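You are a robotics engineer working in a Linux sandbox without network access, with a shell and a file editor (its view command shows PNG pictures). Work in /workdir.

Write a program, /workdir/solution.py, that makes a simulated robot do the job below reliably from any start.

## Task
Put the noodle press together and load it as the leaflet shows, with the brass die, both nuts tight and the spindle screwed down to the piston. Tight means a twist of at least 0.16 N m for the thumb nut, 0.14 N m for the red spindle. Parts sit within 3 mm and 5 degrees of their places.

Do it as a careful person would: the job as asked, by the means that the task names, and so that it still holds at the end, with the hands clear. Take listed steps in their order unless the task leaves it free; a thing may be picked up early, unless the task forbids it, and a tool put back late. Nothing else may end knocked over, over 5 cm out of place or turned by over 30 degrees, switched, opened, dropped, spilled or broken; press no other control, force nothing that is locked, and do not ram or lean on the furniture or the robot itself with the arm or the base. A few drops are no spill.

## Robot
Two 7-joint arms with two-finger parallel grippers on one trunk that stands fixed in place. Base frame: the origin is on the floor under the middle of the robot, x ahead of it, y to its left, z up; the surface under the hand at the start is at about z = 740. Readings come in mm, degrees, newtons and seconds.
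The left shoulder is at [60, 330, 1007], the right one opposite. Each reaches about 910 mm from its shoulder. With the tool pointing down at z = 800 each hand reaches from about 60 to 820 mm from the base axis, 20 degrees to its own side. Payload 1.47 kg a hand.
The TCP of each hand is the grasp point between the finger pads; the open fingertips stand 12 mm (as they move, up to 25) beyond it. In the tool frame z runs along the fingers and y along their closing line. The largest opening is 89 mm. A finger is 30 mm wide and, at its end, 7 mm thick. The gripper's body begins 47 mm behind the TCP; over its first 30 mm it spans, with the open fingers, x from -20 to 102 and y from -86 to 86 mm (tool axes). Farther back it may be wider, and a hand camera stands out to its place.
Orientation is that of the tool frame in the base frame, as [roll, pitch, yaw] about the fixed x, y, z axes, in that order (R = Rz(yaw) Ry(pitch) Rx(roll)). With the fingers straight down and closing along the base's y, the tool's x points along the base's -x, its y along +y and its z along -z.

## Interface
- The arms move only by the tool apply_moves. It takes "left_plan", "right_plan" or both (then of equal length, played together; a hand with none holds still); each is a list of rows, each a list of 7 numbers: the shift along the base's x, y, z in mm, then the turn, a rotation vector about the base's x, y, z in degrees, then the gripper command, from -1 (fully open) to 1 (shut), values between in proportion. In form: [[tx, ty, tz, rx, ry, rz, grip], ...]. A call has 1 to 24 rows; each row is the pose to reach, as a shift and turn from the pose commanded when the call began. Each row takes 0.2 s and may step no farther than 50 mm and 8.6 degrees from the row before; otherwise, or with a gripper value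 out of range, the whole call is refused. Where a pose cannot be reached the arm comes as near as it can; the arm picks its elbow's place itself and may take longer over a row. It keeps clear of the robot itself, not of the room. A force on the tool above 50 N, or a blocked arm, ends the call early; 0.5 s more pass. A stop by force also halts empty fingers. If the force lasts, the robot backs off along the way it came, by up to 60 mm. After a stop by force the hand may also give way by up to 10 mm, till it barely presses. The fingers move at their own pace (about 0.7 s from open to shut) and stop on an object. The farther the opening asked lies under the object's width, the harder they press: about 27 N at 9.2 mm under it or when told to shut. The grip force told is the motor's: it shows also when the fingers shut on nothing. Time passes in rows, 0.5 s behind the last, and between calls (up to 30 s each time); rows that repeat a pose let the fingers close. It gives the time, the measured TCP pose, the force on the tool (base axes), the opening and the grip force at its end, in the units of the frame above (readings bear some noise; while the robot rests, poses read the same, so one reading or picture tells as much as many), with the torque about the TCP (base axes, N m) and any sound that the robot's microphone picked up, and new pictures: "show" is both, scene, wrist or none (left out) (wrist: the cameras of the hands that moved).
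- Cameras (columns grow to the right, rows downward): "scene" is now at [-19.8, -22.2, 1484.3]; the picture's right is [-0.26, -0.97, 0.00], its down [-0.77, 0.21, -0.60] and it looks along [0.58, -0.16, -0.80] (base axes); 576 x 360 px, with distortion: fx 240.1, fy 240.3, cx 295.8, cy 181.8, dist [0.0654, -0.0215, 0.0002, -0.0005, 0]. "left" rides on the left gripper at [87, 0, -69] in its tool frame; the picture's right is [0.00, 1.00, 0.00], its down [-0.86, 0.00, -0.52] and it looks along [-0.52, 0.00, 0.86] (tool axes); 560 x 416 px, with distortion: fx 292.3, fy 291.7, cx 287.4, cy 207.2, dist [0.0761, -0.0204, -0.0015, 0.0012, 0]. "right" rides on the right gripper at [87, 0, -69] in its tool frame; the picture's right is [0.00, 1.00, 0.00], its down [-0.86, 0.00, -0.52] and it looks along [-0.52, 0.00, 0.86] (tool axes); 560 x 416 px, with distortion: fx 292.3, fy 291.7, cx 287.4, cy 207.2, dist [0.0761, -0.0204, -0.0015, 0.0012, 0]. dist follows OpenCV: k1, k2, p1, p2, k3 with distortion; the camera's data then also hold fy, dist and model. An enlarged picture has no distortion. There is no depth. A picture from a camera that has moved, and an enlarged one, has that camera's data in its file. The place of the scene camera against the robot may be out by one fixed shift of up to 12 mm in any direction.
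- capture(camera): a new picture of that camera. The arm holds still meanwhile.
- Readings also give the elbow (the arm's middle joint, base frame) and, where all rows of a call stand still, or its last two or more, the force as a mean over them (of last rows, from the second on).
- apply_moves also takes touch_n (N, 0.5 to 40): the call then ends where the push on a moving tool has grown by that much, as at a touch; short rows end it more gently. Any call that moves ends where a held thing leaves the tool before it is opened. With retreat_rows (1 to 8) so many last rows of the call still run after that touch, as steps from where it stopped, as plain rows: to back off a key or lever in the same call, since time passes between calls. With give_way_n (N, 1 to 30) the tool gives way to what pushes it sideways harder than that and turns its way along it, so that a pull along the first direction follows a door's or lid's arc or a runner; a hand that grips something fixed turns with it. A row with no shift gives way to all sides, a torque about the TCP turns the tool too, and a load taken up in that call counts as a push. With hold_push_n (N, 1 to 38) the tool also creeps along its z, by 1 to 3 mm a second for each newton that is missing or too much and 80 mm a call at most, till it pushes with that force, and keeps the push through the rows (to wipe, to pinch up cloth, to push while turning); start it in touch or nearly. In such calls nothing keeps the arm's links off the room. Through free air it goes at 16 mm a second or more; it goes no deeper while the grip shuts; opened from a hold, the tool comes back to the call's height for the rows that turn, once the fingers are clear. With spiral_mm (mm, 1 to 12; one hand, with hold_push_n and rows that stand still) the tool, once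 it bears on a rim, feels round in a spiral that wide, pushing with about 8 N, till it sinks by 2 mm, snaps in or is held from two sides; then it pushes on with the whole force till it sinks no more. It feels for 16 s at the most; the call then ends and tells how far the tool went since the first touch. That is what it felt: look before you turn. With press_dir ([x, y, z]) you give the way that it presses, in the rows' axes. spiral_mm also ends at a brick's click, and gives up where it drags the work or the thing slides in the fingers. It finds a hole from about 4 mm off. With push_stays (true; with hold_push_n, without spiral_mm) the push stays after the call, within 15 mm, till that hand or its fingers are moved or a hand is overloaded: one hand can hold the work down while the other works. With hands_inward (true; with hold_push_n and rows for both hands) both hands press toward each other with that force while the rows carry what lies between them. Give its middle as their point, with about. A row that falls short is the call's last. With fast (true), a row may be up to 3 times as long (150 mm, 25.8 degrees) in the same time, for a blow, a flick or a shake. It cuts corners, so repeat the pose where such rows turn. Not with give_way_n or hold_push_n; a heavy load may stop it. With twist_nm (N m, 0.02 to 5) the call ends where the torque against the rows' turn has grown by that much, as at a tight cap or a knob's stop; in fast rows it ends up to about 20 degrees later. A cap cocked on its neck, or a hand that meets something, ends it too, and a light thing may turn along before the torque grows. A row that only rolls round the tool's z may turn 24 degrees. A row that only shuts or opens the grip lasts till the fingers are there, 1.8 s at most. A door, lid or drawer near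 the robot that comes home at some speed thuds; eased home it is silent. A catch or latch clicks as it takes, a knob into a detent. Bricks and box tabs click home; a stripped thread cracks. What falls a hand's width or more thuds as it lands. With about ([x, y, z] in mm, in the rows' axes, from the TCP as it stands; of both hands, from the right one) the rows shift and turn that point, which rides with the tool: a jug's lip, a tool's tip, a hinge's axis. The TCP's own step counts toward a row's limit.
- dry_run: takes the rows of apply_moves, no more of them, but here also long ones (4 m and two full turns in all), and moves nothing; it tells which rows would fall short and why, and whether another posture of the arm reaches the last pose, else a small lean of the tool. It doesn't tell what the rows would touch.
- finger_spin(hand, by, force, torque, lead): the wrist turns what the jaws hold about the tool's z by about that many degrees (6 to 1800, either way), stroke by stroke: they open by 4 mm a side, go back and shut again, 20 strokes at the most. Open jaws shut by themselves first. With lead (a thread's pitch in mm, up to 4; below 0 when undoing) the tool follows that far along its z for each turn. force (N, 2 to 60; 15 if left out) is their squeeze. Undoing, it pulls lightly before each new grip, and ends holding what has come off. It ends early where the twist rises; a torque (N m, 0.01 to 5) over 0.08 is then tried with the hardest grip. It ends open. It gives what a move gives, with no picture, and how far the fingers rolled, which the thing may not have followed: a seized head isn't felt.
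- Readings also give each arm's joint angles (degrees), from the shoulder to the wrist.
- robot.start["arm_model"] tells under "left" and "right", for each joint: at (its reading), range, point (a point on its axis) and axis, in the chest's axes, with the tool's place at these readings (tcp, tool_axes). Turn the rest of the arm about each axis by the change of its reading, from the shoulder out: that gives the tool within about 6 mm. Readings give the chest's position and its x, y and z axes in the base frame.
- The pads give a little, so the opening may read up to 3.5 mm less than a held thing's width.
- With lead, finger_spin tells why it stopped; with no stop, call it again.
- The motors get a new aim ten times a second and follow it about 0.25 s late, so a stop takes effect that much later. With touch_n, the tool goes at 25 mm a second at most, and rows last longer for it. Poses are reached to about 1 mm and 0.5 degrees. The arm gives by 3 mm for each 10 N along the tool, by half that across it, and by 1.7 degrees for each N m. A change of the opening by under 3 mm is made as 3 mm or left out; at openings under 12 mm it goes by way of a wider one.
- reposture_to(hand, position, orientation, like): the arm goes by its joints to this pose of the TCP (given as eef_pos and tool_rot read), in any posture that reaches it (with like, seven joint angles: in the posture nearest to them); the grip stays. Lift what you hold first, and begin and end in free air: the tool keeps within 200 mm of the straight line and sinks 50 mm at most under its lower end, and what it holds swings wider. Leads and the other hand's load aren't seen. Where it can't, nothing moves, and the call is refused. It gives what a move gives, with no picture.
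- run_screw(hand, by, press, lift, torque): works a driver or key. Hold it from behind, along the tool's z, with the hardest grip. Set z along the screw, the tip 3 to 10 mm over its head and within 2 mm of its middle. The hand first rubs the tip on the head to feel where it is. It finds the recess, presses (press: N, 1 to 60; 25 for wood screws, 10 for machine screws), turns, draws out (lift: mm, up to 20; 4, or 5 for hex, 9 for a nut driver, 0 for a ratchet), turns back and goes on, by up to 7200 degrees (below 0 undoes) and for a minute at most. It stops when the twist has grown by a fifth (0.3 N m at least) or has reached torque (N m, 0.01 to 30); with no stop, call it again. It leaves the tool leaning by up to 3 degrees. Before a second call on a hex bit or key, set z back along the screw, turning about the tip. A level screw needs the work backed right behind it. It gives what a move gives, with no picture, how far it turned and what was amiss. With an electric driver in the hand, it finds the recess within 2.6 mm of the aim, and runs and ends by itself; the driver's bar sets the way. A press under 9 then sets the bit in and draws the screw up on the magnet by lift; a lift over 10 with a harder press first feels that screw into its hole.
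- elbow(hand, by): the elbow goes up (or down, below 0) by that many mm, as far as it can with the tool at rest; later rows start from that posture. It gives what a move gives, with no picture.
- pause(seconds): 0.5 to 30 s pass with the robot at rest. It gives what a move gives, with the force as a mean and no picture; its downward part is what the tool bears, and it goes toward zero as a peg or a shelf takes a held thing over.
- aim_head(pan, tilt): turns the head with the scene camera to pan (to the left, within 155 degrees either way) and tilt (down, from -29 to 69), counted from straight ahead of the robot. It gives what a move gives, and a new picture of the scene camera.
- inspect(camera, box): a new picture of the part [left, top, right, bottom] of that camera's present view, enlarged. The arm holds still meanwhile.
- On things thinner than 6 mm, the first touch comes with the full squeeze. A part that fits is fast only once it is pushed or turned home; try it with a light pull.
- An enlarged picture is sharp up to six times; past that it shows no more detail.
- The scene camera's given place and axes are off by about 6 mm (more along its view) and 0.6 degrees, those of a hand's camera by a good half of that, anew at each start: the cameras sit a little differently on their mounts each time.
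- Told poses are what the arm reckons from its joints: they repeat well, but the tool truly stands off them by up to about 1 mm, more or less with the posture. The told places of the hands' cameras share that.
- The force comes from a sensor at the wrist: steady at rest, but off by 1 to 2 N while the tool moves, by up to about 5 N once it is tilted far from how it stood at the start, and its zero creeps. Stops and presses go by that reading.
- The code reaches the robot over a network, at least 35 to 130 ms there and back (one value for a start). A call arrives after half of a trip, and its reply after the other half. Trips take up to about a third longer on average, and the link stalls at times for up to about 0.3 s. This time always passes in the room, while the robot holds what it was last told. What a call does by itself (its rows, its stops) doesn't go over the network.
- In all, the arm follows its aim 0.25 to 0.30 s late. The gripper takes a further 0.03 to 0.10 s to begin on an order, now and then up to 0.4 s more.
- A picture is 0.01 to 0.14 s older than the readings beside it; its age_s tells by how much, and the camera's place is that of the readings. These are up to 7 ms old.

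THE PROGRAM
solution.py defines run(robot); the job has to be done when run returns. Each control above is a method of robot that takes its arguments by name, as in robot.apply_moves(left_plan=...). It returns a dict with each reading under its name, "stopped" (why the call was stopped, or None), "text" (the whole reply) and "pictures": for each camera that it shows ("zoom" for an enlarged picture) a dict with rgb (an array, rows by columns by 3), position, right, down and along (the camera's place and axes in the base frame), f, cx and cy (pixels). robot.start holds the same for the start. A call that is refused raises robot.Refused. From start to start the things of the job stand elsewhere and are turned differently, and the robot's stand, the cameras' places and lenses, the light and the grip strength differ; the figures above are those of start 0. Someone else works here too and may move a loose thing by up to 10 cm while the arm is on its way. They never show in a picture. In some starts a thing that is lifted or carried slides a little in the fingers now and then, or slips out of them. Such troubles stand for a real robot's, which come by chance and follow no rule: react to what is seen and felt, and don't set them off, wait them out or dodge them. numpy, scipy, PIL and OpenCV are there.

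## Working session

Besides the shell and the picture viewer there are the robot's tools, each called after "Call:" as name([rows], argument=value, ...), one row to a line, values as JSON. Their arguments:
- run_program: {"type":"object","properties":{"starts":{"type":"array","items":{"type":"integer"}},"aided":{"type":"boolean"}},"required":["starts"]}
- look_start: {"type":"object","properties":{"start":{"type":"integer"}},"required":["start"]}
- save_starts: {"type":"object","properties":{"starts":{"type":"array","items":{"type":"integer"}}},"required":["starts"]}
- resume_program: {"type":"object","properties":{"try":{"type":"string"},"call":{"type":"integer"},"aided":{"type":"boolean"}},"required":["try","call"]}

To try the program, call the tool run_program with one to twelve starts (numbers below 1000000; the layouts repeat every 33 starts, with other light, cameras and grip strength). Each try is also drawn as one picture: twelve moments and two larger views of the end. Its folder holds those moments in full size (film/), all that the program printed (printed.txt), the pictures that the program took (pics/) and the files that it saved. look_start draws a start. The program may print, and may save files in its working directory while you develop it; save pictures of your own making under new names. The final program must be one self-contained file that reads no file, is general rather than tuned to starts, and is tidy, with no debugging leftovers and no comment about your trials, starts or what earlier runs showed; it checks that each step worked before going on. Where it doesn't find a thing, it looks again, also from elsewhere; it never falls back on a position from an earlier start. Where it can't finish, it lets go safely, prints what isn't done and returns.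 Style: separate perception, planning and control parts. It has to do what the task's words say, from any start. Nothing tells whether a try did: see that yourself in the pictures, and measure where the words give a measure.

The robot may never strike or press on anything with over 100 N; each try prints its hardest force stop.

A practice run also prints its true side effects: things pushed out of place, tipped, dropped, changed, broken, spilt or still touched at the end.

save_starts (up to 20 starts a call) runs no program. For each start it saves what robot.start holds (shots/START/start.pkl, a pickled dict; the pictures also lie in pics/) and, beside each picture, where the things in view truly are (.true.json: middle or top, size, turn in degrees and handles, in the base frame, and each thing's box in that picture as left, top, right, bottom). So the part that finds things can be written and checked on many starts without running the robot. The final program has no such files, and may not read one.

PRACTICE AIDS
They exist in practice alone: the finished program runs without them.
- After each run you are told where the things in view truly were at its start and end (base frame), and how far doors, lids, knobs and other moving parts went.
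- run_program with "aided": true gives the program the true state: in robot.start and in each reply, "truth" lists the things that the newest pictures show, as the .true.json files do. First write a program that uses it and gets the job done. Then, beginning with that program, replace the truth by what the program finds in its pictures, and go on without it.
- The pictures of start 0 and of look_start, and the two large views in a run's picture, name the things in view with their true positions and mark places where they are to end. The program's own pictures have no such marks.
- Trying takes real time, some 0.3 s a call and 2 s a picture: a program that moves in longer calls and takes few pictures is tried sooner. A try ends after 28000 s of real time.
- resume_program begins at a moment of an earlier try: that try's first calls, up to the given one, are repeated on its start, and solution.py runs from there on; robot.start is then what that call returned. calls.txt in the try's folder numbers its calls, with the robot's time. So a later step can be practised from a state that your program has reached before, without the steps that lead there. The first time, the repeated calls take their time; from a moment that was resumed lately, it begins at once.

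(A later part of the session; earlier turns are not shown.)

```bash
cd /workdir; cat src/0_*.py; cat src/3_*.py
```

```text
"""Puts the rice noodle press together and loads it, in the order of its leaflet.

The file has five parts:
  geometry    frames, and models of the parts, the gripper and the room
  perception  finds the parts in pictures by laying their models over the edges seen
  planning    postures, clearances, grasps and routes
  control     arm motions, guarded descents, gripping and screwing
  the job     the leaflet's steps, each with its check and its remedies

Lengths are in mm, angles in degrees, poses are 4 x 4 matrices in the base frame.
"""
import collections
import contextlib
import functools
import itertools
import math

import cv2
import numpy as np
from numpy.lib.stride_tricks import sliding_window_view
from scipy.spatial.distance import cdist
from scipy.spatial.transform import Rotation


class Trouble(Exception):
    """A step didn't work; the text says what was seen or felt. If it is final, another try won't help."""

    def __init__(self, text, final=False):
        super().__init__(text)
        self.final = final



# ======================================================================================
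# Planning
# ======================================================================================

SIDES = ("left", "right")
SHOULDERS = {"left": np.array([60.0, 330.0, 1007.0]), "right": np.array([60.0, -330.0, 1007.0])}
UPPER_ARM, UPPER_CRANK = math.hypot(52.5, 293.0), math.atan2(52.5, 293.0)
FOREARM, FOREARM_CRANK = math.hypot(77.5, 342.5), math.atan2(77.5, 342.5)
WRIST_BACK, WRIST_ASIDE = 247.0, 76.0
FARTHEST = 638.0  # from the shoulder to the wrist, with the elbow still bent
HOVER, LIFT = 75.0, 40.0
# Balls that cover the forearm: how far they lie behind the wrist and to its outer side, and their radius.
FOREARM_BALLS = np.array([(0, 0, 54), (0, 32, 50), (0, 62, 47), (45, 70, 40), (85, 55, 42), (120, 20, 50), (150, 0, 54),
                          (195, 0, 55), (245, 0, 57), (300, 0, 60)], float)


def other_side(side):
    return SIDES[1 - SIDES.index(side)]


class Postures:
    """The elbow-up postures of an arm for an array of tool poses."""

    def __init__(self, side, tools):
        self.side, axis = side, tools[..., :3, 2]
        flange = tools[..., :3, 3] - WRIST_BACK * axis - SHOULDERS[side]
        aside = unit(axis * dot(flange, axis)[..., None] - flange)
        for _ in range(5):
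            wrist = flange + WRIST_ASIDE * aside
            self.reach = np.linalg.norm(wrist, axis=-1)
            span, along = np.clip(self.reach, 100, UPPER_ARM + FOREARM - 0.1)[..., None], unit(wrist)
            hinge = unit(np.cross(Z, along))
            ahead = (span ** 2 + UPPER_ARM ** 2 - FOREARM ** 2) / (2 * span)
            elbow = ahead * along + np.sqrt(UPPER_ARM ** 2 - ahead ** 2) * np.cross(along, hinge)
            link = unit(wrist - elbow)
            forearm = math.cos(FOREARM_CRANK) * link + math.sin(FOREARM_CRANK) * np.cross(hinge, link)
            wrist_hinge = unit(np.cross(forearm, axis))
            aside = np.cross(wrist_hinge, axis)
        upper = np.arctan2(dot(elbow, np.cross(hinge, Z)), elbow[..., 2]) - UPPER_CRANK
        bend = np.arccos(np.clip(dot(unit(elbow), link), -1, 1)) + UPPER_CRANK + FOREARM_CRANK
        self.joints = np.degrees(np.stack([
            np.arctan2(along[..., 1], along[..., 0]), upper, 0 * upper, bend,
            np.arctan2(dot(np.cross(hinge, wrist_hinge), forearm), dot(hinge, wrist_hinge)),
            np.arccos(np.clip(dot(forearm, axis), -1, 1)),
            np.arctan2(-dot(tools[..., :3, 0], wrist_hinge), -dot(tools[..., :3, 0], aside))], -1))
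        self.elbow, self.wrist, self.forearm = elbow + SHOULDERS[side], wrist + SHOULDERS[side], forearm
        self.outer_side = wrist_hinge if side == "left" else -wrist_hinge
        self.level_reach = np.linalg.norm(wrist[..., :2], axis=-1)

    @property
    def readings(self):
        """The joint angles as the robot counts them: the left arm mirrors the right."""
        return self.joints * ((-1, 1, -1, 1, -1, 1, -1) if self.side == "left" else 1)

    def strain(self, slack=0.0):
        """A cost for coming near the arm's limits, infinite beyond them; slack widens them a little."""
        swivel, _, _, _, twist, bend, roll = np.moveaxis(self.joints, -1, 0)
        inward = swivel if self.side == "right" else -swivel
        loads = [(self.reach, 590, FARTHEST, 5), (-self.reach, -290, -200, 20), (np.abs(roll), 85, 135, 12),
                 (inward, 50, 85, 5), (np.abs(twist), 30, 115, 15), (-bend, -38, -18, 2), (bend, 120, 150, 10),
                 (-self.level_reach, -170, -110, 10)]
        return sum(np.where(value > limit + slack * spare, np.inf,
                            2 * (np.maximum(value - easy, 0) / (limit - easy)) ** 2)
                   for value, easy, limit, spare in loads)

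    def balls(self):
        """Centres and radii of balls that cover the arm from the elbow to the wrist."""
        centres = [self.wrist - back * self.forearm + out * self.outer_side for back, out, _ in FOREARM_BALLS]
        return np.stack(centres + [self.elbow], -2), np.append(FOREARM_BALLS[:, 2], 75.0)


@functools.lru_cache(None)
def gripper_balls(opening):
    """Centres and radii of balls that cover the gripper, in the tool frame; the first ten are its fingertips."""
    half, tip, linkage = opening / 2, fingertip(opening), 32 + 36 * opening / FULL_OPENING
    balls = [(x, side * (half + 3), tip - back, 3.2) for back in (3, 9, 16, 24, 32) for side in (-1, 1)
             for x in (-12.5, -6, 0, 6, 12.5)]
    for side in (-1, 1):
        balls += [(x, side * (half + 6.5), tip - back, 6.5) for x in (-4, 4) for back in (14, 22, 30)]
        balls += [(x, side * (half + 10), tip - back, 14) for x in (-4, 4) for back in (46, 60)]
        balls += [(0, side * linkage * share, -62, 22) for share in (0.3, 0.65, 1.0)]
        balls += [(0, side * 24, z, 30) for z in (-72, -95)] + [(0, side * 14, z, 40) for z in (-115, -145)]
        balls += [(0, side * 50, -168, 14)]
    balls += [(-40, 0, -88, 20), (-40, 0, -108, 20), (87, 0, -69, 21)]
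    balls += [(80 - 47 * share, 0, -80 - 40 * share, 11) for share in np.linspace(0, 1, 6)]
    balls += [(0, 0, z, 52) for z in (-190, -220, -250)]
    return np.array(balls)[:, :3], np.array(balls)[:, 3]


def gripper_at(tools, opening):
    centres, radii = gripper_balls(round(opening))
    return carry(tools, centres), radii


def arm_balls(side, tools, opening, load=None):
    """The balls of a hand, its arm and what it holds."""
    sets = [gripper_at(tools, opening), Postures(side, tools).balls()]
    if load is not None:
        sets.append((carry(tools, load.skin[::2]), np.zeros(len(load.skin[::2]))))
    return np.concatenate([centres for centres, _ in sets], -2), np.concatenate([radii for _, radii in sets])


def gap_between(balls, others):
    """The least gap between two sets of balls; the first may be an array of sets."""
    spans = cdist(balls[0].reshape(-1, 3), others[0].reshape(-1, 3)) - np.resize(others[1], others[0].size // 3)
    return (spans.min(1).reshape(balls[0].shape[:-1]) - balls[1]).min(-1)


class Scene:
    """What is known of the room: the table with its walls, and the things on it."""

    ROOMY = 30.0

    def __init__(self, table, things):
        self.table, self.things = table, things

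    def of(self, shape):
        return [thing for thing in self.things if thing.shape is shape]

    def without(self, thing):
        return Scene(self.table, [other for other in self.things if other is not thing])

    def adding(self, *things):
        return Scene(self.table, self.things + list(things))

    def gaps(self, centres, radii, skip=()):
        """The least gap between sets of balls and the table top, the walls and each thing, along the last axis."""
        radii = np.broadcast_to(radii, centres.shape[:-1])
        gaps = [(centres[..., 2] - radii).min(-1) - TABLE_Z, (self.table.distance(centres) - radii).min(-1) - 10.0]
        for thing in self.things:
            if thing not in skip:
                size = thing.shape.radius + self.ROOMY + (100.0 if thing.shape is LEAFLET else 0.0)
                offsets = centres - thing.centre
                near = np.einsum("...i,...i", offsets, offsets) < (size + radii) ** 2
                if near.any():
                    gap = np.full(near.shape, self.ROOMY)
                    gap[near] = thing.distance(centres[near]) - radii[near]
                    gaps.append(gap.min(-1))
        return np.minimum(np.stack(gaps, -1), self.ROOMY)

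    def hand_gap(self, side, tools, opening, load=None, other_arm=None):
        """The least gap to anything for each pose of a hand, its arm and what it holds."""
        balls = arm_balls(side, tools, opening, load)
        gap = self.gaps(*balls).min(-1)
        return gap if other_arm is None else np.minimum(gap, gap_between(balls, other_arm))

    def on_table(self, points, border=0.0):
        local = carry(inverse(self.table.frame), points)
        return bool((local[..., 0] > border - TABLE_DEPTH / 2).all() and (self.table.distance(points) > border).all())


def crowding(gaps):
    """A cost for narrow gaps, summed over the last axis."""
    return np.where(gaps < 1.0, np.inf, 2.0 * np.exp(-np.maximum(gaps, 0) / 4.0)).sum(-1)


# --- grips -----------------------------------------------------------------------------------

# Where the pads can bear on a shape: a frame whose y is the closing line, the stretch of its z that they can
# touch, the width there, and a cost.
Pinch = collections.namedtuple("Pinch", "frame low high width cost")
PINCHES = {DISH: [Pinch(pose((0, 42.2, 32), rotation(X * -8)), -7, 6, 6.5, 0), Pinch(pose(), 0, 6, 54, 2)],
           CRADLE: [Pinch(pose((0, 28.8, 0)), 1, 15, 18.5, 0.3), Pinch(pose(), 1, 15, 76, 0)],
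           DIE: [Pinch(pose(), 8, 19, 57, 0)],
           BARREL: [Pinch(pose(), 1, 69, 48, 0), Pinch(pose((22.5, 0, 35), rotation(X * 90)), -7, 7, 70, 3)],
           DOUGH: [Pinch(pose(), 41, 51, 39.4, 0), Pinch(pose(), 2, 14, 39.4, 3)],
           PISTON: [Pinch(pose(), 18, 33, 18, 0), Pinch(pose(), 2, 15, 41.6, 1),
                    Pinch(pose((0, 0, 17), rotation(X * 90)), -8, 8, 34, 3)],
           BAR: [Pinch(pose((x, 0, 0)), 0, 14, 28, abs(x) / 20) for x in (0, -32, 32)]
           + [Pinch(pose((32, 0, 7), rotation(X * 90)), -14, 14, 14, 3)],
           NUT: [Pinch(pose(), 7.5, 16, 29.6, 0), Pinch(pose((0, 0, 8.5), rotation(X * 90)), -9, 9, 17, 3)],
           SPINDLE: [Pinch(pose(), 49, 62, 42, 0), Pinch(pose(), 4, 42, 14, 0)]}
PITCHES = sorted({*range(-180, 180, 15), -37, -22, -10, -5, 5, 10, 22, 37})
Grip = collections.namedtuple("Grip", "frame width cost family")


def roomy_opening(width):
    return min(width + 14.0, FULL_OPENING)


@functools.lru_cache(None)
def grips_of(shape):
    """All ways to hold a shape, as tool poses in its frame; the members of a family differ only by a small shift."""
    grips = []
    for number, pinch in enumerate(PINCHES[shape]):
        heights = np.arange(pinch.low + 0.25, pinch.high, 0.5)
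        line = carry(pinch.frame, heights[:, None] * Z)
        for pitch, flip in itertools.product(PITCHES, (0, 180)):
            attitude = pinch.frame @ pose(Z * heights.mean(),
                                          rotation(Y * pitch) @ rotation(X * 180) @ rotation(Z * flip))
            for aside, depth in itertools.product((0, -8, 8), np.arange(-18, 22.1, 2.0)):
                tool = attitude @ pose((aside, 0, depth - fingertip(pinch.width)))
                on_pad = carry(inverse(tool), line) - Z * fingertip(pinch.width)
                borne = 0.5 * ((np.abs(on_pad[:, 0]) < 13) & (on_pad[:, 2] < -1) & (on_pad[:, 2] > -34)).sum()
                if borne >= 4 and (aside == 0 or abs(wrap(2 * pitch)) > 20):
                    cost = pinch.cost + 16 / min(borne, 22) + 0.03 * abs(aside) + 0.01 * abs(depth - 8)
                    grips.append(Grip(tool, pinch.width, cost, (number, pitch, flip)))
    free = []
    for grip in grips:
        centres, radii = gripper_at(np.array([grip.frame, backed(grip.frame, 15), backed(grip.frame, 35)]),
                                    roomy_opening(grip.width))
        closed, _ = gripper_at(grip.frame, grip.width)
        free.append((shape.distance(centres) - radii).min() > 1.0 and (shape.distance(closed) - radii).min() > -1.5)
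    return [grip for grip, ok in zip(grips, free) if ok]


def symmetries(shape, spacing=15):
    """Turns that leave a shape the same to the fingers."""
    return np.array([turn(Z * yaw) for yaw in range(0, 360, 180 if shape.period == 180 else spacing)])


def rolled_like(frame, like):
    """A frame turned about its own z so that it differs least from another."""
    across = frame[:3, :3].T @ like[:3, :3]
    return frame @ turn(Z * math.degrees(math.atan2(across[1, 0] - across[0, 1], across[0, 0] + across[1, 1])))


def nearest_twin(shape, frame, like):
    """Of the frames in which a shape looks the same, the one that is turned least against another."""
    if not shape.period:
        return rolled_like(frame, like)
    yaw = bearing(frame[:3, :3].T @ rolled_like(frame, like)[:3, 0])
    return frame @ turn(Z * shape.period * round(yaw / shape.period))


class Holds:
    """The ways for each hand to hold a shape at a frame, coming along the tool's axis and leaving with it by a shift.

    The same holds serve to take a thing and, the other way round, to put it. upright weighs the tool's tilt;
    a threaded thing is best held so that the camera looks down on it and the hand can go on to turn it clockwise;
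    slack (0 to 1) gives up margins; spacing is the angle between the holds around a round thing.
    """

    def __init__(self, scene, shape, frame, shift, skip=(), grips=None, upright=1.0, threaded=False, slack=0.0,
                 spacing=15):
        self.scene, self.shape, self.shift, self.skip, self.grips = scene, shape, shift, skip, grips or grips_of(shape)
        self.threaded, self.slack = threaded, slack
        self.frames = frame @ symmetries(shape, spacing)
        self.tools = tools = self.frames[None] @ np.array([grip.frame for grip in self.grips])[:, None]
        tips = np.array([gripper_balls(round(grip.width))[0][:10] for grip in self.grips])
        tilts, slants = np.degrees(np.arccos(np.clip(-np.array([tools, tools @ CAMERA_AT])[..., 2, 2], -1, 1)))
        awkward, live = upright * (tilts / 25) ** 2 + threaded * np.maximum(slants - 55, 0) / 2, tilts < 80
        self.floor = np.full(live.shape, np.inf)
        self.floor[live] = self._crowding(carry(tools[live], tips[np.nonzero(live)[0]])[:, None], 3.2)
        live = np.isfinite(self.floor)
        self.costs, self._exact = {}, {}
        for side in SIDES:
            there = Postures(side, tools[live])
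            strain = np.max([there.strain(slack), Postures(side, shifted(tools[live], shift)).strain(slack),
                             Postures(side, backed(tools[live], HOVER)).strain(min(0.5 + slack, 1.0))], axis=0)
< truncated lines 284-451 >
...plan_meeting(scene, picks.skip, take.side, first, seconds[number])
                cost += take.cost + put.cost + 2 * crowding(gaps[number:number + 1])
                if cost < (best.cost if best else np.inf):
                    best = Handover(cost, take, put, seconds[number], meeting)
    return best


@functools.lru_cache(None)
def meeting_poses(side):
    """Poses in front of the robot in which a hand may take something from the other."""
    inward = -1 if side == "left" else 1
    return tool_of(side, list(itertools.product((360, 440, 520), range(-210, 211, 70), (900, 980, 1060),
                                                inward * np.arange(0, 76, 25), (-25, 0, 25), range(-120, 121, 30))))


def plan_meeting(scene, skip, giver, first, second):
    """The cost and the thing's frame where two hands with these poses on it can meet."""
    frames = meeting_poses(other_side(giver)) @ inverse(second)
    holders = ((giver, first), (other_side(giver), second))
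    costs = (frames[:, 2, 3] - 900) / 100
    for side, grip in holders:
        live = np.isfinite(costs)
        costs[live] += np.maximum(*[Postures(side, backed(frames[live] @ grip, way)).strain() for way in (0, HOVER)])
    for number in np.argsort(costs)[:min(150, np.isfinite(costs).sum())]:
        tools = [np.array([backed(frames[number] @ grip, way) for way in (0, HOVER)]) for _, grip in holders]
        arms = [arm_balls(side, each, 60) for (side, _), each in zip(holders, tools)]
        if (min(scene.gaps(*arm, skip).min() for arm in arms) >= scene.ROOMY
                and gap_between(*[Postures(side, each).balls() for (side, _), each in zip(holders, tools)]).min() > 40):
            return costs[number], frames[number]
    return np.inf, None


def plan_fetch(scene, picks, puts):
    """The best way to get a thing into a hand that can put it: a Carry, a Relay, a Handover, or None."""
    if not best_carries([picks]):
        return None
    plans = [(way.cost, way) for way in best_carries([picks, puts])]
    for planner, good_enough, extra in ((plan_relay, 18, 2), (plan_handover, 32, 10)):
        if all(cost > good_enough for cost, _ in plans):
            plans += [(plan.cost + extra, plan) for plan in [planner(scene, picks, puts)] if plan]
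    trace("plans", picks.shape.name, [(type(p).__name__, round(c, 1), getattr(p, "take", p).side, getattr(p, "take", p).grip.family) for c, p in plans])
    return min(plans, key=lambda pair: pair[0], default=(None, None))[1]


Drag = collections.namedtuple("Drag", "cost take shift")


def cost_to_take(scene, thing, **care):
    """The cost of the best hold on a loose thing, infinite if there is none."""
    holds = Holds(scene, thing.shape, thing.frame, Z * LIFT, [thing], **care)
    return min((way.cost for way in best_carries([holds])), default=np.inf)


def plan_drag(scene, thing, shift):
    """The best way to draw a flat thing, or the stand by its recess, over the table with the shut fingertips."""
    room = scene.gaps(thing.skin + np.linspace(0, shift, 12)[:, None], 0.0, [thing])[:, 1:].min(1)
    if room.min() < min(room[0] - 1, 10) or not scene.on_table(thing.skin + shift, 20):
        return Drag(np.inf, None, shift)
    if thing.shape is STAND:
        point = carry(thing.frame, Z * RECESS) + 14 * unit(shift)
    else:
        points = [np.append((thing.centre + way * unit(shift))[:2], thing.skin[:, 2].max()) for way in (0, 30)]
        point = points[int(thing.distance(points[0]) > 9)]
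    attitudes = [rotation(Z * azimuth) @ rotation(Y * (180 + pitch))
                 for azimuth in range(0, 360, 10) for pitch in (-55, -45, -35, -25, 25, 35, 45, 55)]
    tools = np.array([pose(point, axes) @ pose((15 * np.sign(axes[2, 0]), 0, -fingertip(0))) for axes in attitudes])
    coming = np.stack([backed(tools, HOVER), shifted(tools, Z * 12), shifted(tools, Z * LIFT)], 1)
    ways = np.concatenate([np.stack([shifted(tools, part) for part in np.linspace(0, shift, 6)], 1), coming,
                           shifted(coming[:, 2:], shift)], 1)
    drags = []
    for side in SIDES:
        gaps = [scene.gaps(*arm_balls(side, poses, roomy_opening(0)), skip).min(1)
                for poses, skip in ((coming, ()), (ways, [thing]))]
        costs = Postures(side, ways).strain(0.5).max(1) + np.maximum(*[crowding(each - 3) for each in gaps])
        grip = Grip(inverse(thing.frame) @ tools[costs.argmin()], 0.0, 0.0, None)
        drags.append(Drag(costs.min() + length(shift) / 100, Carry(0.0, side, grip, [thing.frame]), shift))
    return min(drags, key=lambda drag: drag.cost)


def best_drag(scene, thing, shifts, cost_after):
    """Of the drags by some shifts, the one that is cheapest together with a cost of the moved thing, or None."""
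    drags = [drag for drag in (plan_drag(scene, thing, shift) for shift in shifts) if np.isfinite(drag.cost)]
    costs = [drag.cost + cost_after(Thing(thing.shape, shifted(thing.frame, drag.shift))) for drag in drags]
    trace("drags", [(d.take.side, np.round(d.shift), round(d.cost, 1), round(c, 1)) for c, d in sorted(zip(costs, drags), key=lambda pair: pair[0])[:4]])
    return drags[np.argmin(costs)] if np.isfinite(costs).any() else None


def plan_drag_nearer(scene, thing):
    """How a flat thing that no hand can take is drawn nearer, best of all to where a hand can."""
    shifts = [way * rotation(Z * heading) @ unit((SHOULDERS[side] - thing.centre) * (1, 1, 0))
              for side in SIDES for heading in (0, -25, 25, -50, 50) for way in (40, 80, 120, 160, 200)]

    def cost_after(moved):
        return min(cost_to_take(scene.without(thing), moved),
                   *[length(moved.centre - each) / 10 for each in SHOULDERS.values()])
    return best_drag(scene, thing, shifts, cost_after) if thing.skin[:, 2].max() < TABLE_Z + 32 else None


def plan_drag_aside(scene, stand, thing):
    """How the bare stand is drawn aside, so that a hand can take a thing behind its posts."""
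    def cost_after(moved):
        costs = [cost_to_take(scene.without(stand).adding(moved), thing, **care) for care in CARE[1:]]
        return min(costs[0], costs[1] + 10)
    return best_drag(scene, stand, np.vstack([patch(circle(way, count=12), 0) for way in (40, 55, 80)]), cost_after)


def plan_lookout(scene, side, tool, opening, load, marks):
    """A pose near a tool pose from which the hand's camera sees most of some points past the fingers and the load."""
    shifts = np.array(list(itertools.product(*[(0, -30, 30, -55, 55, -80, 80)] * 2, (0, 25, 50))), float)
    ways = np.array([[shifted(tool, part) for part in np.linspace(0, shift, 7)] for shift in shifts])
    local, fingers = carry(inverse(tool), (marks - shifts[:, None]).reshape(-1, 3)), fingers_at(np.eye(4), opening)
    seen = carry(inverse(CAMERA_AT), local)
    visible = ((np.abs(seen[:, :2]) < seen[:, 2:] * (0.9, 0.67)).all(1)
               & in_sight(local, CAMERA_AT[:3, 3], lambda points: np.minimum(load.distance(points), fingers(points))
                          - 3))
    gaps = scene.hand_gap(side, ways, opening, load)
    costs = (Postures(side, ways).strain(1.0).max(1) / 2 + np.linalg.norm(shifts, axis=1) / 50
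             - 12 * visible.reshape(len(shifts), -1).mean(1))
    best = np.where(gaps.min(1) > min(gaps[0, 0] - 1, 8), costs, np.inf).argmin()
    trace("lookout", load.shape.name, shifts[best], visible.reshape(len(shifts), -1).mean(1)[[0, best]])
    return ways[best, -1]


def viewpoints(scene, side, target, distances):
    """Free tool poses from which a hand's camera looks at a point, and their costs."""
    tools, costs, turns = [], [], range(0, 360, 30)
    for distance, slant, azimuth, roll in itertools.product(distances, (15, 32, 50), turns, turns):
        axes = rotation(Z * azimuth) @ rotation(Y * (180 - slant)) @ rotation(Z * roll)
        tools.append(pose(target - distance * axes[:, 2], axes) @ inverse(CAMERA_AT))
        costs.append(2 * math.log(distance / distances[0]) + (angle_between(tools[-1][:3, 2], -Z) / 35) ** 2)
    tools = np.array(tools)
    costs = costs + Postures(side, tools).strain()
    live = np.flatnonzero(costs < 6)
    live = live[(scene.hand_gap(side, shifted(tools[live], Z * -25), FULL_OPENING) >= scene.ROOMY)
                & (tools[live, 2, 3] > TABLE_Z + 130)]
    return tools[live], costs[live]


def varied(tools, costs, count):
    """Some cheap poses that are turned far against each other."""
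    if not len(tools):
        raise Trouble("there is no free place to look from")
    chosen = [costs.argmin()]
    while len(chosen) < count:
        apart = 3 - np.einsum("aij,bij->ab", tools[:, :3, :3], tools[chosen, :3, :3])
        chosen.append((4 * np.sqrt(np.maximum(apart.min(1), 0)) - costs).argmax())
    return tools[chosen]


# --- routes ----------------------------------------------------------------------------------

def stance_of(side, tool):
    """A tool pose as place, tilt against the arm's direction, and wrist roll; a mix of stances never overwinds."""
    axis = rotation(Z * -bearing(tool[:3, 3] - SHOULDERS[side])) @ tool[:3, 2]
    return np.concatenate([tool[:3, 3], swing(-Z, axis)[:2], Postures(side, tool).joints[6:]])


def tool_of(side, stance):
    """The tool pose of a stance, or of each in an array."""
    stance = np.asarray(stance, float)
    outward = stance[..., :3] - SHOULDERS[side]
    tool = np.tile(np.eye(4), stance.shape[:-1] + (1, 1))
    tool[..., :3, 3] = stance[..., :3]
    heading = Rotation.from_rotvec(Z * np.arctan2(outward[..., 1:2], outward[..., :1]))
    tilt = Rotation.from_rotvec(stance[..., 3:] * (1, 1, 0), degrees=True)
    tool[..., :3, :3] = (heading * tilt).as_matrix() @ rotation(X * 180)
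    roll = stance[..., 5:] - Postures(side, tool).joints[..., 6:]
    tool[..., :3, :3] = tool[..., :3, :3] @ Rotation.from_rotvec(Z * roll, degrees=True).as_matrix()
    return tool


def poses_along(side, route, step, turn_step, eased=False):
    """Tool poses along a route of stances, without its start; eased ones lie closer together at each corner."""
    stances = []
    for start, end in zip(route, route[1:]):
        shares = np.linspace(0, 1, 40)
        axes = tool_of(side, start + np.outer(shares, end - start))[:, :3, :3]
        turns = np.linalg.norm(rotation_vector(axes[1:] @ np.swapaxes(axes[:-1], 1, 2)), axis=1)
        run = np.append(0, np.maximum(turns / turn_step, length(end[:3] - start[:3]) * shares[1] / step).cumsum())
        if run[-1] > 0.01:
            speeds = np.ones(math.ceil(run[-1]) + 2 * eased)
            if eased:
                speeds = np.minimum(np.minimum(speeds.cumsum(), speeds.cumsum()[::-1]) / 2.5, 1.0)
            stances += list(start
                            + np.outer(np.interp(speeds.cumsum() / speeds.sum(), run / run[-1], shares), end - start))
    return tool_of(side, stances or route[-1:])


def within_reach(side, stance):
    """A stance drawn towards the shoulder until the arm reaches it."""
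    inward = np.append(unit((SHOULDERS[side] - stance[:3]) * (1, 1, 0)), (0, 0, 0))
    return stance + inward * 1.3 * max(Postures(side, tool_of(side, stance)).reach - 630, 0)


def plain_routes(side, first, last, lowest):
    """Routes of stances that rise, cross and sink, some by way of the robot's side; the shortest first."""
    routes = [[first, last]] if length(first[:3] - last[:3]) < 60 or min(first[2], last[2]) > lowest else []
    middle, upright = (first + last) / 2, np.array([1, 1, 1, 0.6, 0.3, 1])
    inward = np.append(unit((SHOULDERS[side] - middle[:3]) * (1, 1, 0)), (0, 0, 0))
    for height in np.arange(max(lowest, min(first[2], last[2])), 1200, 30):
        a, b, via = (within_reach(side, np.concatenate([stance[:2], [height], stance[3:]]))
                     if stance[2] < height else stance for stance in (first, last, middle))
        routes += [[first, a, b, last], [first, a, a * upright, b * upright, b, last]]
        for way in (110, 220):
            routes += [[first, a, via + way * inward, b, last], [first, a, a + way * inward, b + way * inward, b, last],
                       [first, a, a * upright + way * inward, b * upright + way * inward, b, last]]

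    def effort(route):
        steps = np.diff(np.array(route)[:, :3], axis=0)
        return np.linalg.norm(steps, axis=1).sum() + np.abs(steps[:, 2]).sum() / 2
    return sorted(routes, key=effort)


def winding_route(first, last, lowest, is_free):
    """Grows free legs from either end towards random stances until they meet; gives None if they don't."""
    scale, random = np.array([1, 1, 1, 3, 3, 1.5]), np.random.default_rng(0)
    low = np.minimum(first, last) - (250, 200, 0, 25, 25, 50)
    high = np.maximum(first, last) + (40, 200, 250, 25, 25, 50)
    low[2] = max(low[2], lowest)
    trees = [[first]], [[last]]

    def nearest(tree, stance):
        return min(tree, key=lambda branch: length((branch[-1] - stance) * scale))
    for count in range(500):
        aim = random.uniform(low, high)
        branch = nearest(trees[count % 2], aim)
        end = branch[-1] + (aim - branch[-1]) * min(1.0, 100 / length((aim - branch[-1]) * scale))
        if is_free([branch[-1], end]):
            trees[count % 2].append(branch + [end])
            rest = nearest(trees[1 - count % 2], end)
            if is_free([end, rest[-1]]):
                route = (branch + [end] + rest[::-1])[::-1 if count % 2 else 1]
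                for index in range(len(route) - 2, 0, -1):
                    if is_free([route[index - 1], route[index + 1]]):
                        del route[index]
                return route
    return None


def plan_route(scene, side, start, end, opening, load=None, other_arm=None):
    """Stances through which a hand goes from one tool pose to another in free air, as low and direct as it can."""
    first, last = stance_of(side, start), stance_of(side, end)
    at_ends = scene.hand_gap(side, np.array([start, end]), opening, load, other_arm)
    lowest = TABLE_Z + (115.0 if load is None else 82.0 + max(load.skin[:, 2].max(), 25.0))

    def is_free(route, margin=9.0):
        tools = poses_along(side, route, 14, 6)
        ways = [np.linalg.norm(tools[:, :3, 3] - stance[:3], axis=1) for stance in (first, last)]
        needed = np.minimum(margin, np.minimum(*[gap - 1.5 + 0.1 * way for gap, way in zip(at_ends, ways)]))
        postures = Postures(side, np.concatenate([[tool_of(side, route[0])], tools]))
        return (np.isfinite(postures.strain(1.0)[1:][ways[0] > 40]).all()
                and np.abs(np.diff(postures.joints, axis=0)).max() < 25
                and (scene.hand_gap(side, tools, opening, load, other_arm) > needed).all())
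    for margin, route in itertools.product((22.0, 9.0), plain_routes(side, first, last, lowest)):
        if is_free(route, margin):
            return route
    route = winding_route(first, last, lowest, is_free)
    trace("winding", route and np.round(route))
    if route is None:
        raise Trouble(f"there is no free way for the {side} hand")
    return route
```

```bash
cd /workdir; sed -n 245,425p src/3_planning.py
```

```text
        self.floor = np.full(live.shape, np.inf)
        self.floor[live] = self._crowding(carry(tools[live], tips[np.nonzero(live)[0]])[:, None], 3.2)
        live = np.isfinite(self.floor)
        self.costs, self._exact = {}, {}
        for side in SIDES:
            there = Postures(side, tools[live])
            strain = np.max([there.strain(slack), Postures(side, shifted(tools[live], shift)).strain(slack),
                             Postures(side, backed(tools[live], HOVER)).strain(min(0.5 + slack, 1.0))], axis=0)
            self.costs[side] = np.full(live.shape, np.inf)
            self.costs[side][live] = (strain + awkward[live] + (there.reach / 900) ** 2
                                      + ((there.joints[:, 6] + 90 * threaded) / 200) ** 2)

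    def _crowding(self, centres, radii, share=1.0):
        """The cost of the narrowest gaps on ways of sets of balls."""
        return crowding(self.scene.gaps(centres, radii, self.skip).min(1) * share + 3.0 * self.slack)

    def shun(self, tries):
        """Makes holds dearer by how often they have been tried, counted by hand and family."""
        for side in SIDES:
            self.costs[side] += np.array([[0.7 * tries[side, grip.family] ** 2] for grip in self.grips])
        return self

    def bounds(self, side):
        """For each grip and frame, a cost that the hold can't go under."""
        return self.costs[side] + self.floor

    def exact(self, side, number):
        """The costs of the holds with one grip, for each of the frames in which the shape looks the same."""
        if (side, number) not in self._exact:
            costs = self._exact[side, number] = self.costs[side][number].copy()
            live = np.isfinite(costs)
            if live.any():
                tools, width = self.tools[number, live], self.grips[number].width
                coming = np.stack([backed(tools, way) for way in np.linspace(0, HOVER, 5)], 1)
                leaving = np.stack([shifted(tools, shift)
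                                    for shift in np.linspace(0, self.shift, 2 + int(length(self.shift) / 20))], 1)
                arm = Postures(side, np.concatenate([coming[:, ::4], leaving[:, -1:]], 1))
                costs[live] += self._crowding(*arm.balls(), 0.5)
                costs[live] += np.maximum(self._crowding(*gripper_at(coming, roomy_opening(width))),
                                          self._crowding(*gripper_at(leaving, width)))
        return self._exact[side, number]

    def best(self, side, number):
        costs = self.exact(side, number)
        if self.threaded:
            costs = costs + np.mean([np.minimum(np.roll(costs, 1 + count), 20) for count in range(len(costs) // 6)],
                                    axis=0) / 2
        return costs.min(), self.frames[costs.argmin()]


CARE = [{}, {"spacing": 5}, {"spacing": 5, "slack": 0.7}]  # how holds are sought, from the usual way to the last resort
Carry = collections.namedtuple("Carry", "cost side grip frames")


def best_carries(ends, sides=SIDES, count=1):
    """The cheapest ways to hold a shape with one grip at each of the given Holds, at most one per hand and family."""
    grips, queue = ends[0].grips, []
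    for side in sides:
        bounds = sum(holds.bounds(side).min(1) for holds in ends) + [grip.cost for grip in grips]
        queue += [(bounds[number], side, number) for number in np.flatnonzero(np.isfinite(bounds))]
    found, tries = {}, collections.Counter()
    for bound, side, number in sorted(queue):
        if sum(way.cost <= bound for way in found.values()) >= count:
            break
        key = side, grips[number].family
        tries[key] += 1
        if tries[key] <= 6:
            costs, frames = zip(*[holds.best(side, number) for holds in ends])
            cost = grips[number].cost + sum(costs)
            if cost < (found[key].cost if key in found else np.inf):
                found[key] = Carry(cost, side, grips[number], frames)
    return sorted(found.values(), key=lambda way: way.cost)[:count]


def free_spots(scene, shape, tilt, skip, count, near=None):
    """Frames in which a shape can lie on the table with room around it, near a point or within both hands' reach."""
    places = np.array(list(itertools.product(range(320, 800, 30), range(-520, 600, 30))), float)
    yaws = shape.yaws(tilt, 45 if tilt % 180 else 30)
    frames = np.array([shape.resting(tilt, yaw, place) for place in places for yaw in yaws])
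    skin = carry(frames, shape.skin[::3])
    room = scene.gaps(skin, 35.0, skip)[:, 1:].min(1) + 35.0
    room[carry(inverse(scene.table.frame), skin)[..., 0].min(1) < 35 - TABLE_DEPTH / 2] = 0
    reach = np.max([np.linalg.norm(skin.mean(1) - point, axis=1)
                    for point in (SHOULDERS.values() if near is None else [near])], axis=0)
    merits, spots = np.where(room > 14, room - reach / 4, -np.inf), []
    while len(spots) < count and np.isfinite(merits.max()):
        best = merits.argmax()
        spots.append(frames[best])
        apart = np.linalg.norm(skin - skin[best], axis=-1).max(1)
        merits[apart < 110] = -np.inf
    return spots


def as_it_hangs(side, load, opening, spot):
    """The frame in which a load comes to the table over a spot when the tool points straight down."""
    tool = tool_of(side, (*carry(spot, load.shape.middle)[:2],
                          TABLE_Z + max(load.skin[:, 2].max(), fingertip(opening) + 4), 0, 0, 0))
    return tool @ load.frame


Relay = collections.namedtuple("Relay", "cost take")


def plan_relay(scene, picks, puts):
    """How a thing is first taken to a spot on the table, from where a hand can put it, or at least take it better."""
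    shape, relays, no_way_on = picks.shape, [], 60.0
    for tilt in {shape.tilts[0], min(shape.tilts, key=lambda tilt: abs(tilt - lean(picks.frames[0])))}:
        for count, spot in enumerate(free_spots(scene, shape, tilt, picks.skip, 14)):
            if count >= 5 and any(relay.cost < no_way_on for relay in relays):
                break
            there = Holds(puts.scene, shape, spot, Z * LIFT, picks.skip, slack=picks.slack)
            for take in best_carries([picks, there]):
                onward = min((way.cost for way in best_carries([there, puts])), default=no_way_on)
                relays.append(Relay(take.cost + onward, take))
    return min(relays, key=lambda relay: relay.cost, default=None)


Strokes = collections.namedtuple("Strokes", "cost side grip frame angle")


def plan_strokes(holds):
    """The hand, grip, first frame and angle of the strokes that turn a thing clockwise on its thread."""
    angles = np.arange(0, 181, 360 // len(holds.frames))

    def stroke_costs(costs):
        worst = np.maximum.accumulate(np.stack([np.roll(costs, count, -1) for count in range(len(angles))], -1), -1)
        return worst[..., 1:] + 400 / angles[1:]
    queue = [(bound + grip.cost, side, number) for side in SIDES
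             for number, (grip, bound) in enumerate(zip(holds.grips, stroke_costs(holds.bounds(side)).min((1, 2))))
             if grip.family[0] == 0]
    best = Strokes(np.inf, *[None] * 4)
    for bound, side, number in sorted(queue)[:80]:
        if bound < best.cost:
            costs = stroke_costs(holds.exact(side, number)) + holds.grips[number].cost
            first, count = np.unravel_index(costs.argmin(), costs.shape)
            if costs.min() < best.cost:
                best = Strokes(costs.min(), side, holds.grips[number], holds.frames[first], angles[count + 1])
    if best.side is None:
        raise Trouble(f"no hand can turn the {holds.shape.name}")
    return best


def free_turn(scene, side, tool, centre, opening):
    """How far a hand can turn clockwise about an upright axis, and still draw back from there."""
    tools = np.array([turned_about(tool, centre, Z * -angle) for angle in range(10, 181, 10)])
    strain = Postures(side, tools).strain() + Postures(side, backed(tools, HOVER / 2)).strain(0.5)
    return 10.0 * np.cumprod(np.isfinite(strain) & (scene.hand_gap(side, tools, opening) > 2.0)).sum()


def plan_retreat(side, tool):
    """The pose to which a hand draws back along its axis; it stays short of where the arm would be stretched out."""
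    tools = np.array([backed(tool, way) for way in np.linspace(HOVER, HOVER / 2, 9)])
    reach = Postures(side, tools).reach
    return tools[np.maximum(reach, FARTHEST + 3.0).argmin()]


Handover = collections.namedtuple("Handover", "cost take put second meeting")


def plan_handover(scene, picks, puts):
    """How one hand takes a thing and passes it to the other, which can put it; second is that one's pose on it."""
    pairs = [(take, put) for side in SIDES for take in best_carries([picks], [side], 14)
             for put in best_carries([puts], [other_side(side)], 6)]
    best = None
    for take, put in sorted(pairs, key=lambda pair: pair[0].cost + pair[1].cost):
        if best and take.cost + put.cost + 1.0 > best.cost:
            break
        first, seconds = take.grip.frame, symmetries(picks.shape) @ put.grip.frame
        leaving = gripper_at(np.array([backed(first, way) for way in (0, 15, 35)]), roomy_opening(take.grip.width))
        coming = gripper_at(np.stack([backed(seconds, way) for way in (0, 15, 35, HOVER)], 1),
                            roomy_opening(put.grip.width))
        gaps = np.minimum(gap_between(coming, gripper_at(first, take.grip.width)).min(1),
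                          gap_between(gripper_at(seconds, put.grip.width), leaving))
        for number in np.argsort(-gaps)[:4]:
            if gaps[number] > 2.5:
                cost, meeting = plan_meeting(scene, picks.skip, take.side, first, seconds[number])
                cost += take.cost + put.cost + 2 * crowding(gaps[number:number + 1])
                if cost < (best.cost if best else np.inf):
                    best = Handover(cost, take, put, seconds[number], meeting)
    return best
```

```bash
cd /workdir; sed -n 258,385p src/5_job.py
```

```text
    def pick(self, thing, way, lift):
        """Takes a thing with the hand and grip of a plan, and lifts it."""
        hand = self.reach_for(thing, way)
        hand.close_on(thing.shape, thing.frame @ way.grip.frame, way.grip.width)
        hand.load, self.failed_puts = Thing(thing.shape, inverse(hand.tool) @ thing.frame), 0
        self.scene.things.remove(thing)
        if hand.straight(shifted(hand.tool, lift), 10, rest=1, **({} if thing.lies_on_table else {"touch_n": 15.0})):
            self.scene.things.append(hand.held)
            hand.let_go()
            raise Trouble(f"the {thing.shape.name} is caught on something")
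        if self.measure_load(hand) > 12 or grip_depth(hand.load, hand.opening) < 4.5:
            self.lay_down(hand)
            raise Trouble(f"the {thing.shape.name} slid in the fingers and is taken anew")
        return hand

    def measure_load(self, hand, among=()):
        """Sees how the load sits in the fingers, among things that may partly hide it; gives how far it has slid."""
        held = hand.held
        if held.shape is DOUGH:
            held.shape = model_dough(hand.opening / 39.4)
        view, hidden_by = hand.picture(held.skin, 16), hider(among, hand.fingers)
        seen = fit_held(view, held, hand.tool, hand.opening, hidden_by)
        show(view, [seen], "load", hidden_by)
        trace("load", hand.tool[:3, :3].T @ (seen.centre - held.centre), hand.tool[:3, :3].T @ rotation_vector(seen.frame[:3, :3] @ held.frame[:3, :3].T), round(seen.score, 2), 'depth', grip_depth(Thing(seen.shape, inverse(hand.tool) @ seen.frame), hand.opening))
        if seen.score < 0.35:
            raise Trouble(f"the {held.shape.name} isn't seen in the {hand.side} hand")
        hand.load.frame = inverse(hand.tool) @ seen.frame
        return max(length(seen.centre - held.centre), angle_between(seen.frame[:3, 2], held.frame[:3, 2]))

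    def present_holds(self, hand, frame, rise, **wishes):
        """The holds at a frame with the grip that a hand has on its load."""
        grip = Grip(inverse(hand.load.frame), hand.opening, 0, None)
        return Holds(self.scene, hand.load.shape, frame, Z * rise, grips=[grip], **CARE[-1], **wishes)

    def lay_down(self, hand, frame=None):
        """Sets the load on the table, at a given frame or wherever that is easiest."""
        shape = hand.load.shape
        frames = [frame] if frame is not None else [
            each for tilt in shape.tilts for each in free_spots(self.scene, shape, tilt, (), 5, hand.held.centre)]
        for choice in (frames, [as_it_hangs(hand.side, hand.load, hand.opening, each) for each in frames]):
            ways = [self.present_holds(hand, each, LIFT).best(hand.side, 0) for each in choice]
            ways = [(cost + length(each[:3, 3] - hand.held.centre) / 60 + 3 * (abs(lean(each) - shape.tilts[0]) > 10),
                     each) for cost, each in ways if np.isfinite(cost)]
            if ways:
                break
        else:
            raise Trouble(f"there is no place to lay the {shape.name} down")
        frame = min(ways, key=lambda way: way[0])[1]
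        self.go(hand, shifted(frame, Z * LIFT) @ inverse(hand.load.frame))
        self.measure_load(hand)
        tool = frame @ inverse(hand.load.frame)
        hand.straight(shifted(tool, Z * 15))
        doubt = 0.0 if shape is DOUGH else 60.0
        hand.feel_down(tool[2, 3] - doubt, (doubt,))
        self.scene.things.append(Thing(shape, frame))
        hand.let_go()

    def hand_over(self, giver, plan):
        """Passes the load to the other hand."""
        taker, grip = self.hands[other_side(giver.side)], plan.put.grip
        self.go(giver, plan.meeting @ inverse(giver.load.frame))
        self.measure_load(giver)
        self.go(taker, backed(giver.held.frame @ plan.second, HOVER), roomy_opening(grip.width))
        view = taker.picture(giver.held.skin, 12)
        seen = fit_thing([view], giver.held, (1.5, 1.5, 1.5, 1, 1, 1), hider([], giver.fingers))
        show(view, [seen], "handover")
        trace("handover", seen.centre - giver.held.centre, seen.score)
        seen.frame = seen.frame @ plan.second @ inverse(grip.frame)
        taker.close_on(seen.shape, seen.frame @ grip.frame, grip.width)
        taker.load = Thing(seen.shape, inverse(taker.tool) @ seen.frame)
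        giver.let_go()
        self.park(giver)
        self.measure_load(taker)
        return taker

    def fetch(self, step):
        """Gets a step's part into a hand that can put it."""
        for hand in self.hands.values():
            if hand.load is not None:
                self.measure_load(hand)
                if self.failed_puts < 2:
                    return hand
                self.lay_down(hand)
        self.find(step.shape)
        for _ in range(5):
            thing, plan, lift = self.choose(step)
            if isinstance(plan, Carry):
                return self.pick(thing, plan, lift)
            if isinstance(plan, Handover):
                return self.hand_over(self.pick(thing, plan.take, lift), plan)
            if isinstance(plan, Relay):
                self.lay_down(self.pick(thing, plan.take, lift), plan.take.frames[1])
            else:
                self.reach_for(thing, plan.take).drag(thing.frame @ plan.take.grip.frame, plan.shift, 6.0)
                thing.frame = shifted(thing.frame, plan.shift)
        raise Trouble(f"the {step.shape.name} doesn't come to lie well")

    def holds_for(self, scene, thing, step, care):
        """The holds for taking a loose thing, and those for putting it in a scene."""
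        seat, rise = self.seat_of(step, step.fall), self.rise_for(step)
        lift = LIFT if thing.lies_on_table else max(LIFT, seat[2, 3] + rise - thing.frame[2, 3])
        return (Holds(self.scene, thing.shape, thing.frame, Z * lift, [thing], **care).shun(self.tries),
                Holds(scene, thing.shape, seat, Z * rise, [thing], **care, **self.wishes_for(step)))

    def choose(self, step):
        """The loose thing to take for a step, the plan for it, and the shift that lifts it."""
        seat = self.seat_of(step)[:3, 3]
        things = sorted(self.loose(step.shape), key=lambda thing: length(thing.centre - seat) + 10 * lean(thing.frame))
        for care, thing in itertools.product(CARE, things):
            picks, puts = self.holds_for(self.scene, thing, step, care)
            plan = plan_fetch(self.scene, picks, puts) or care is CARE[-1] and plan_drag_nearer(self.scene, thing)
            if plan:
                return thing, plan, picks.shift
        self.forget(things[0])
        raise Trouble(f"no hand can bring the {step.shape.name} to its place")

    def bring_forward(self, step):
        """Moves a step's part to a free spot, if it couldn't be taken any more once the press has grown."""
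        built = [Thing(earlier.shape, self.seat_of(earlier)) for earlier in STEPS[:STEPS.index(step)]]
        for hand in self.hands.values():
            if hand.load is not None:
                self.lay_down(hand)
        self.find(step.shape, 1 + sum(thing.shape is step.shape for thing in built))
        later = self.scene.adding(*built)
        for thing in self.loose(step.shape):
            if self.homes or np.isinf(cost_to_take(later, thing, slack=-0.3)):
                self.make_way(thing)
```

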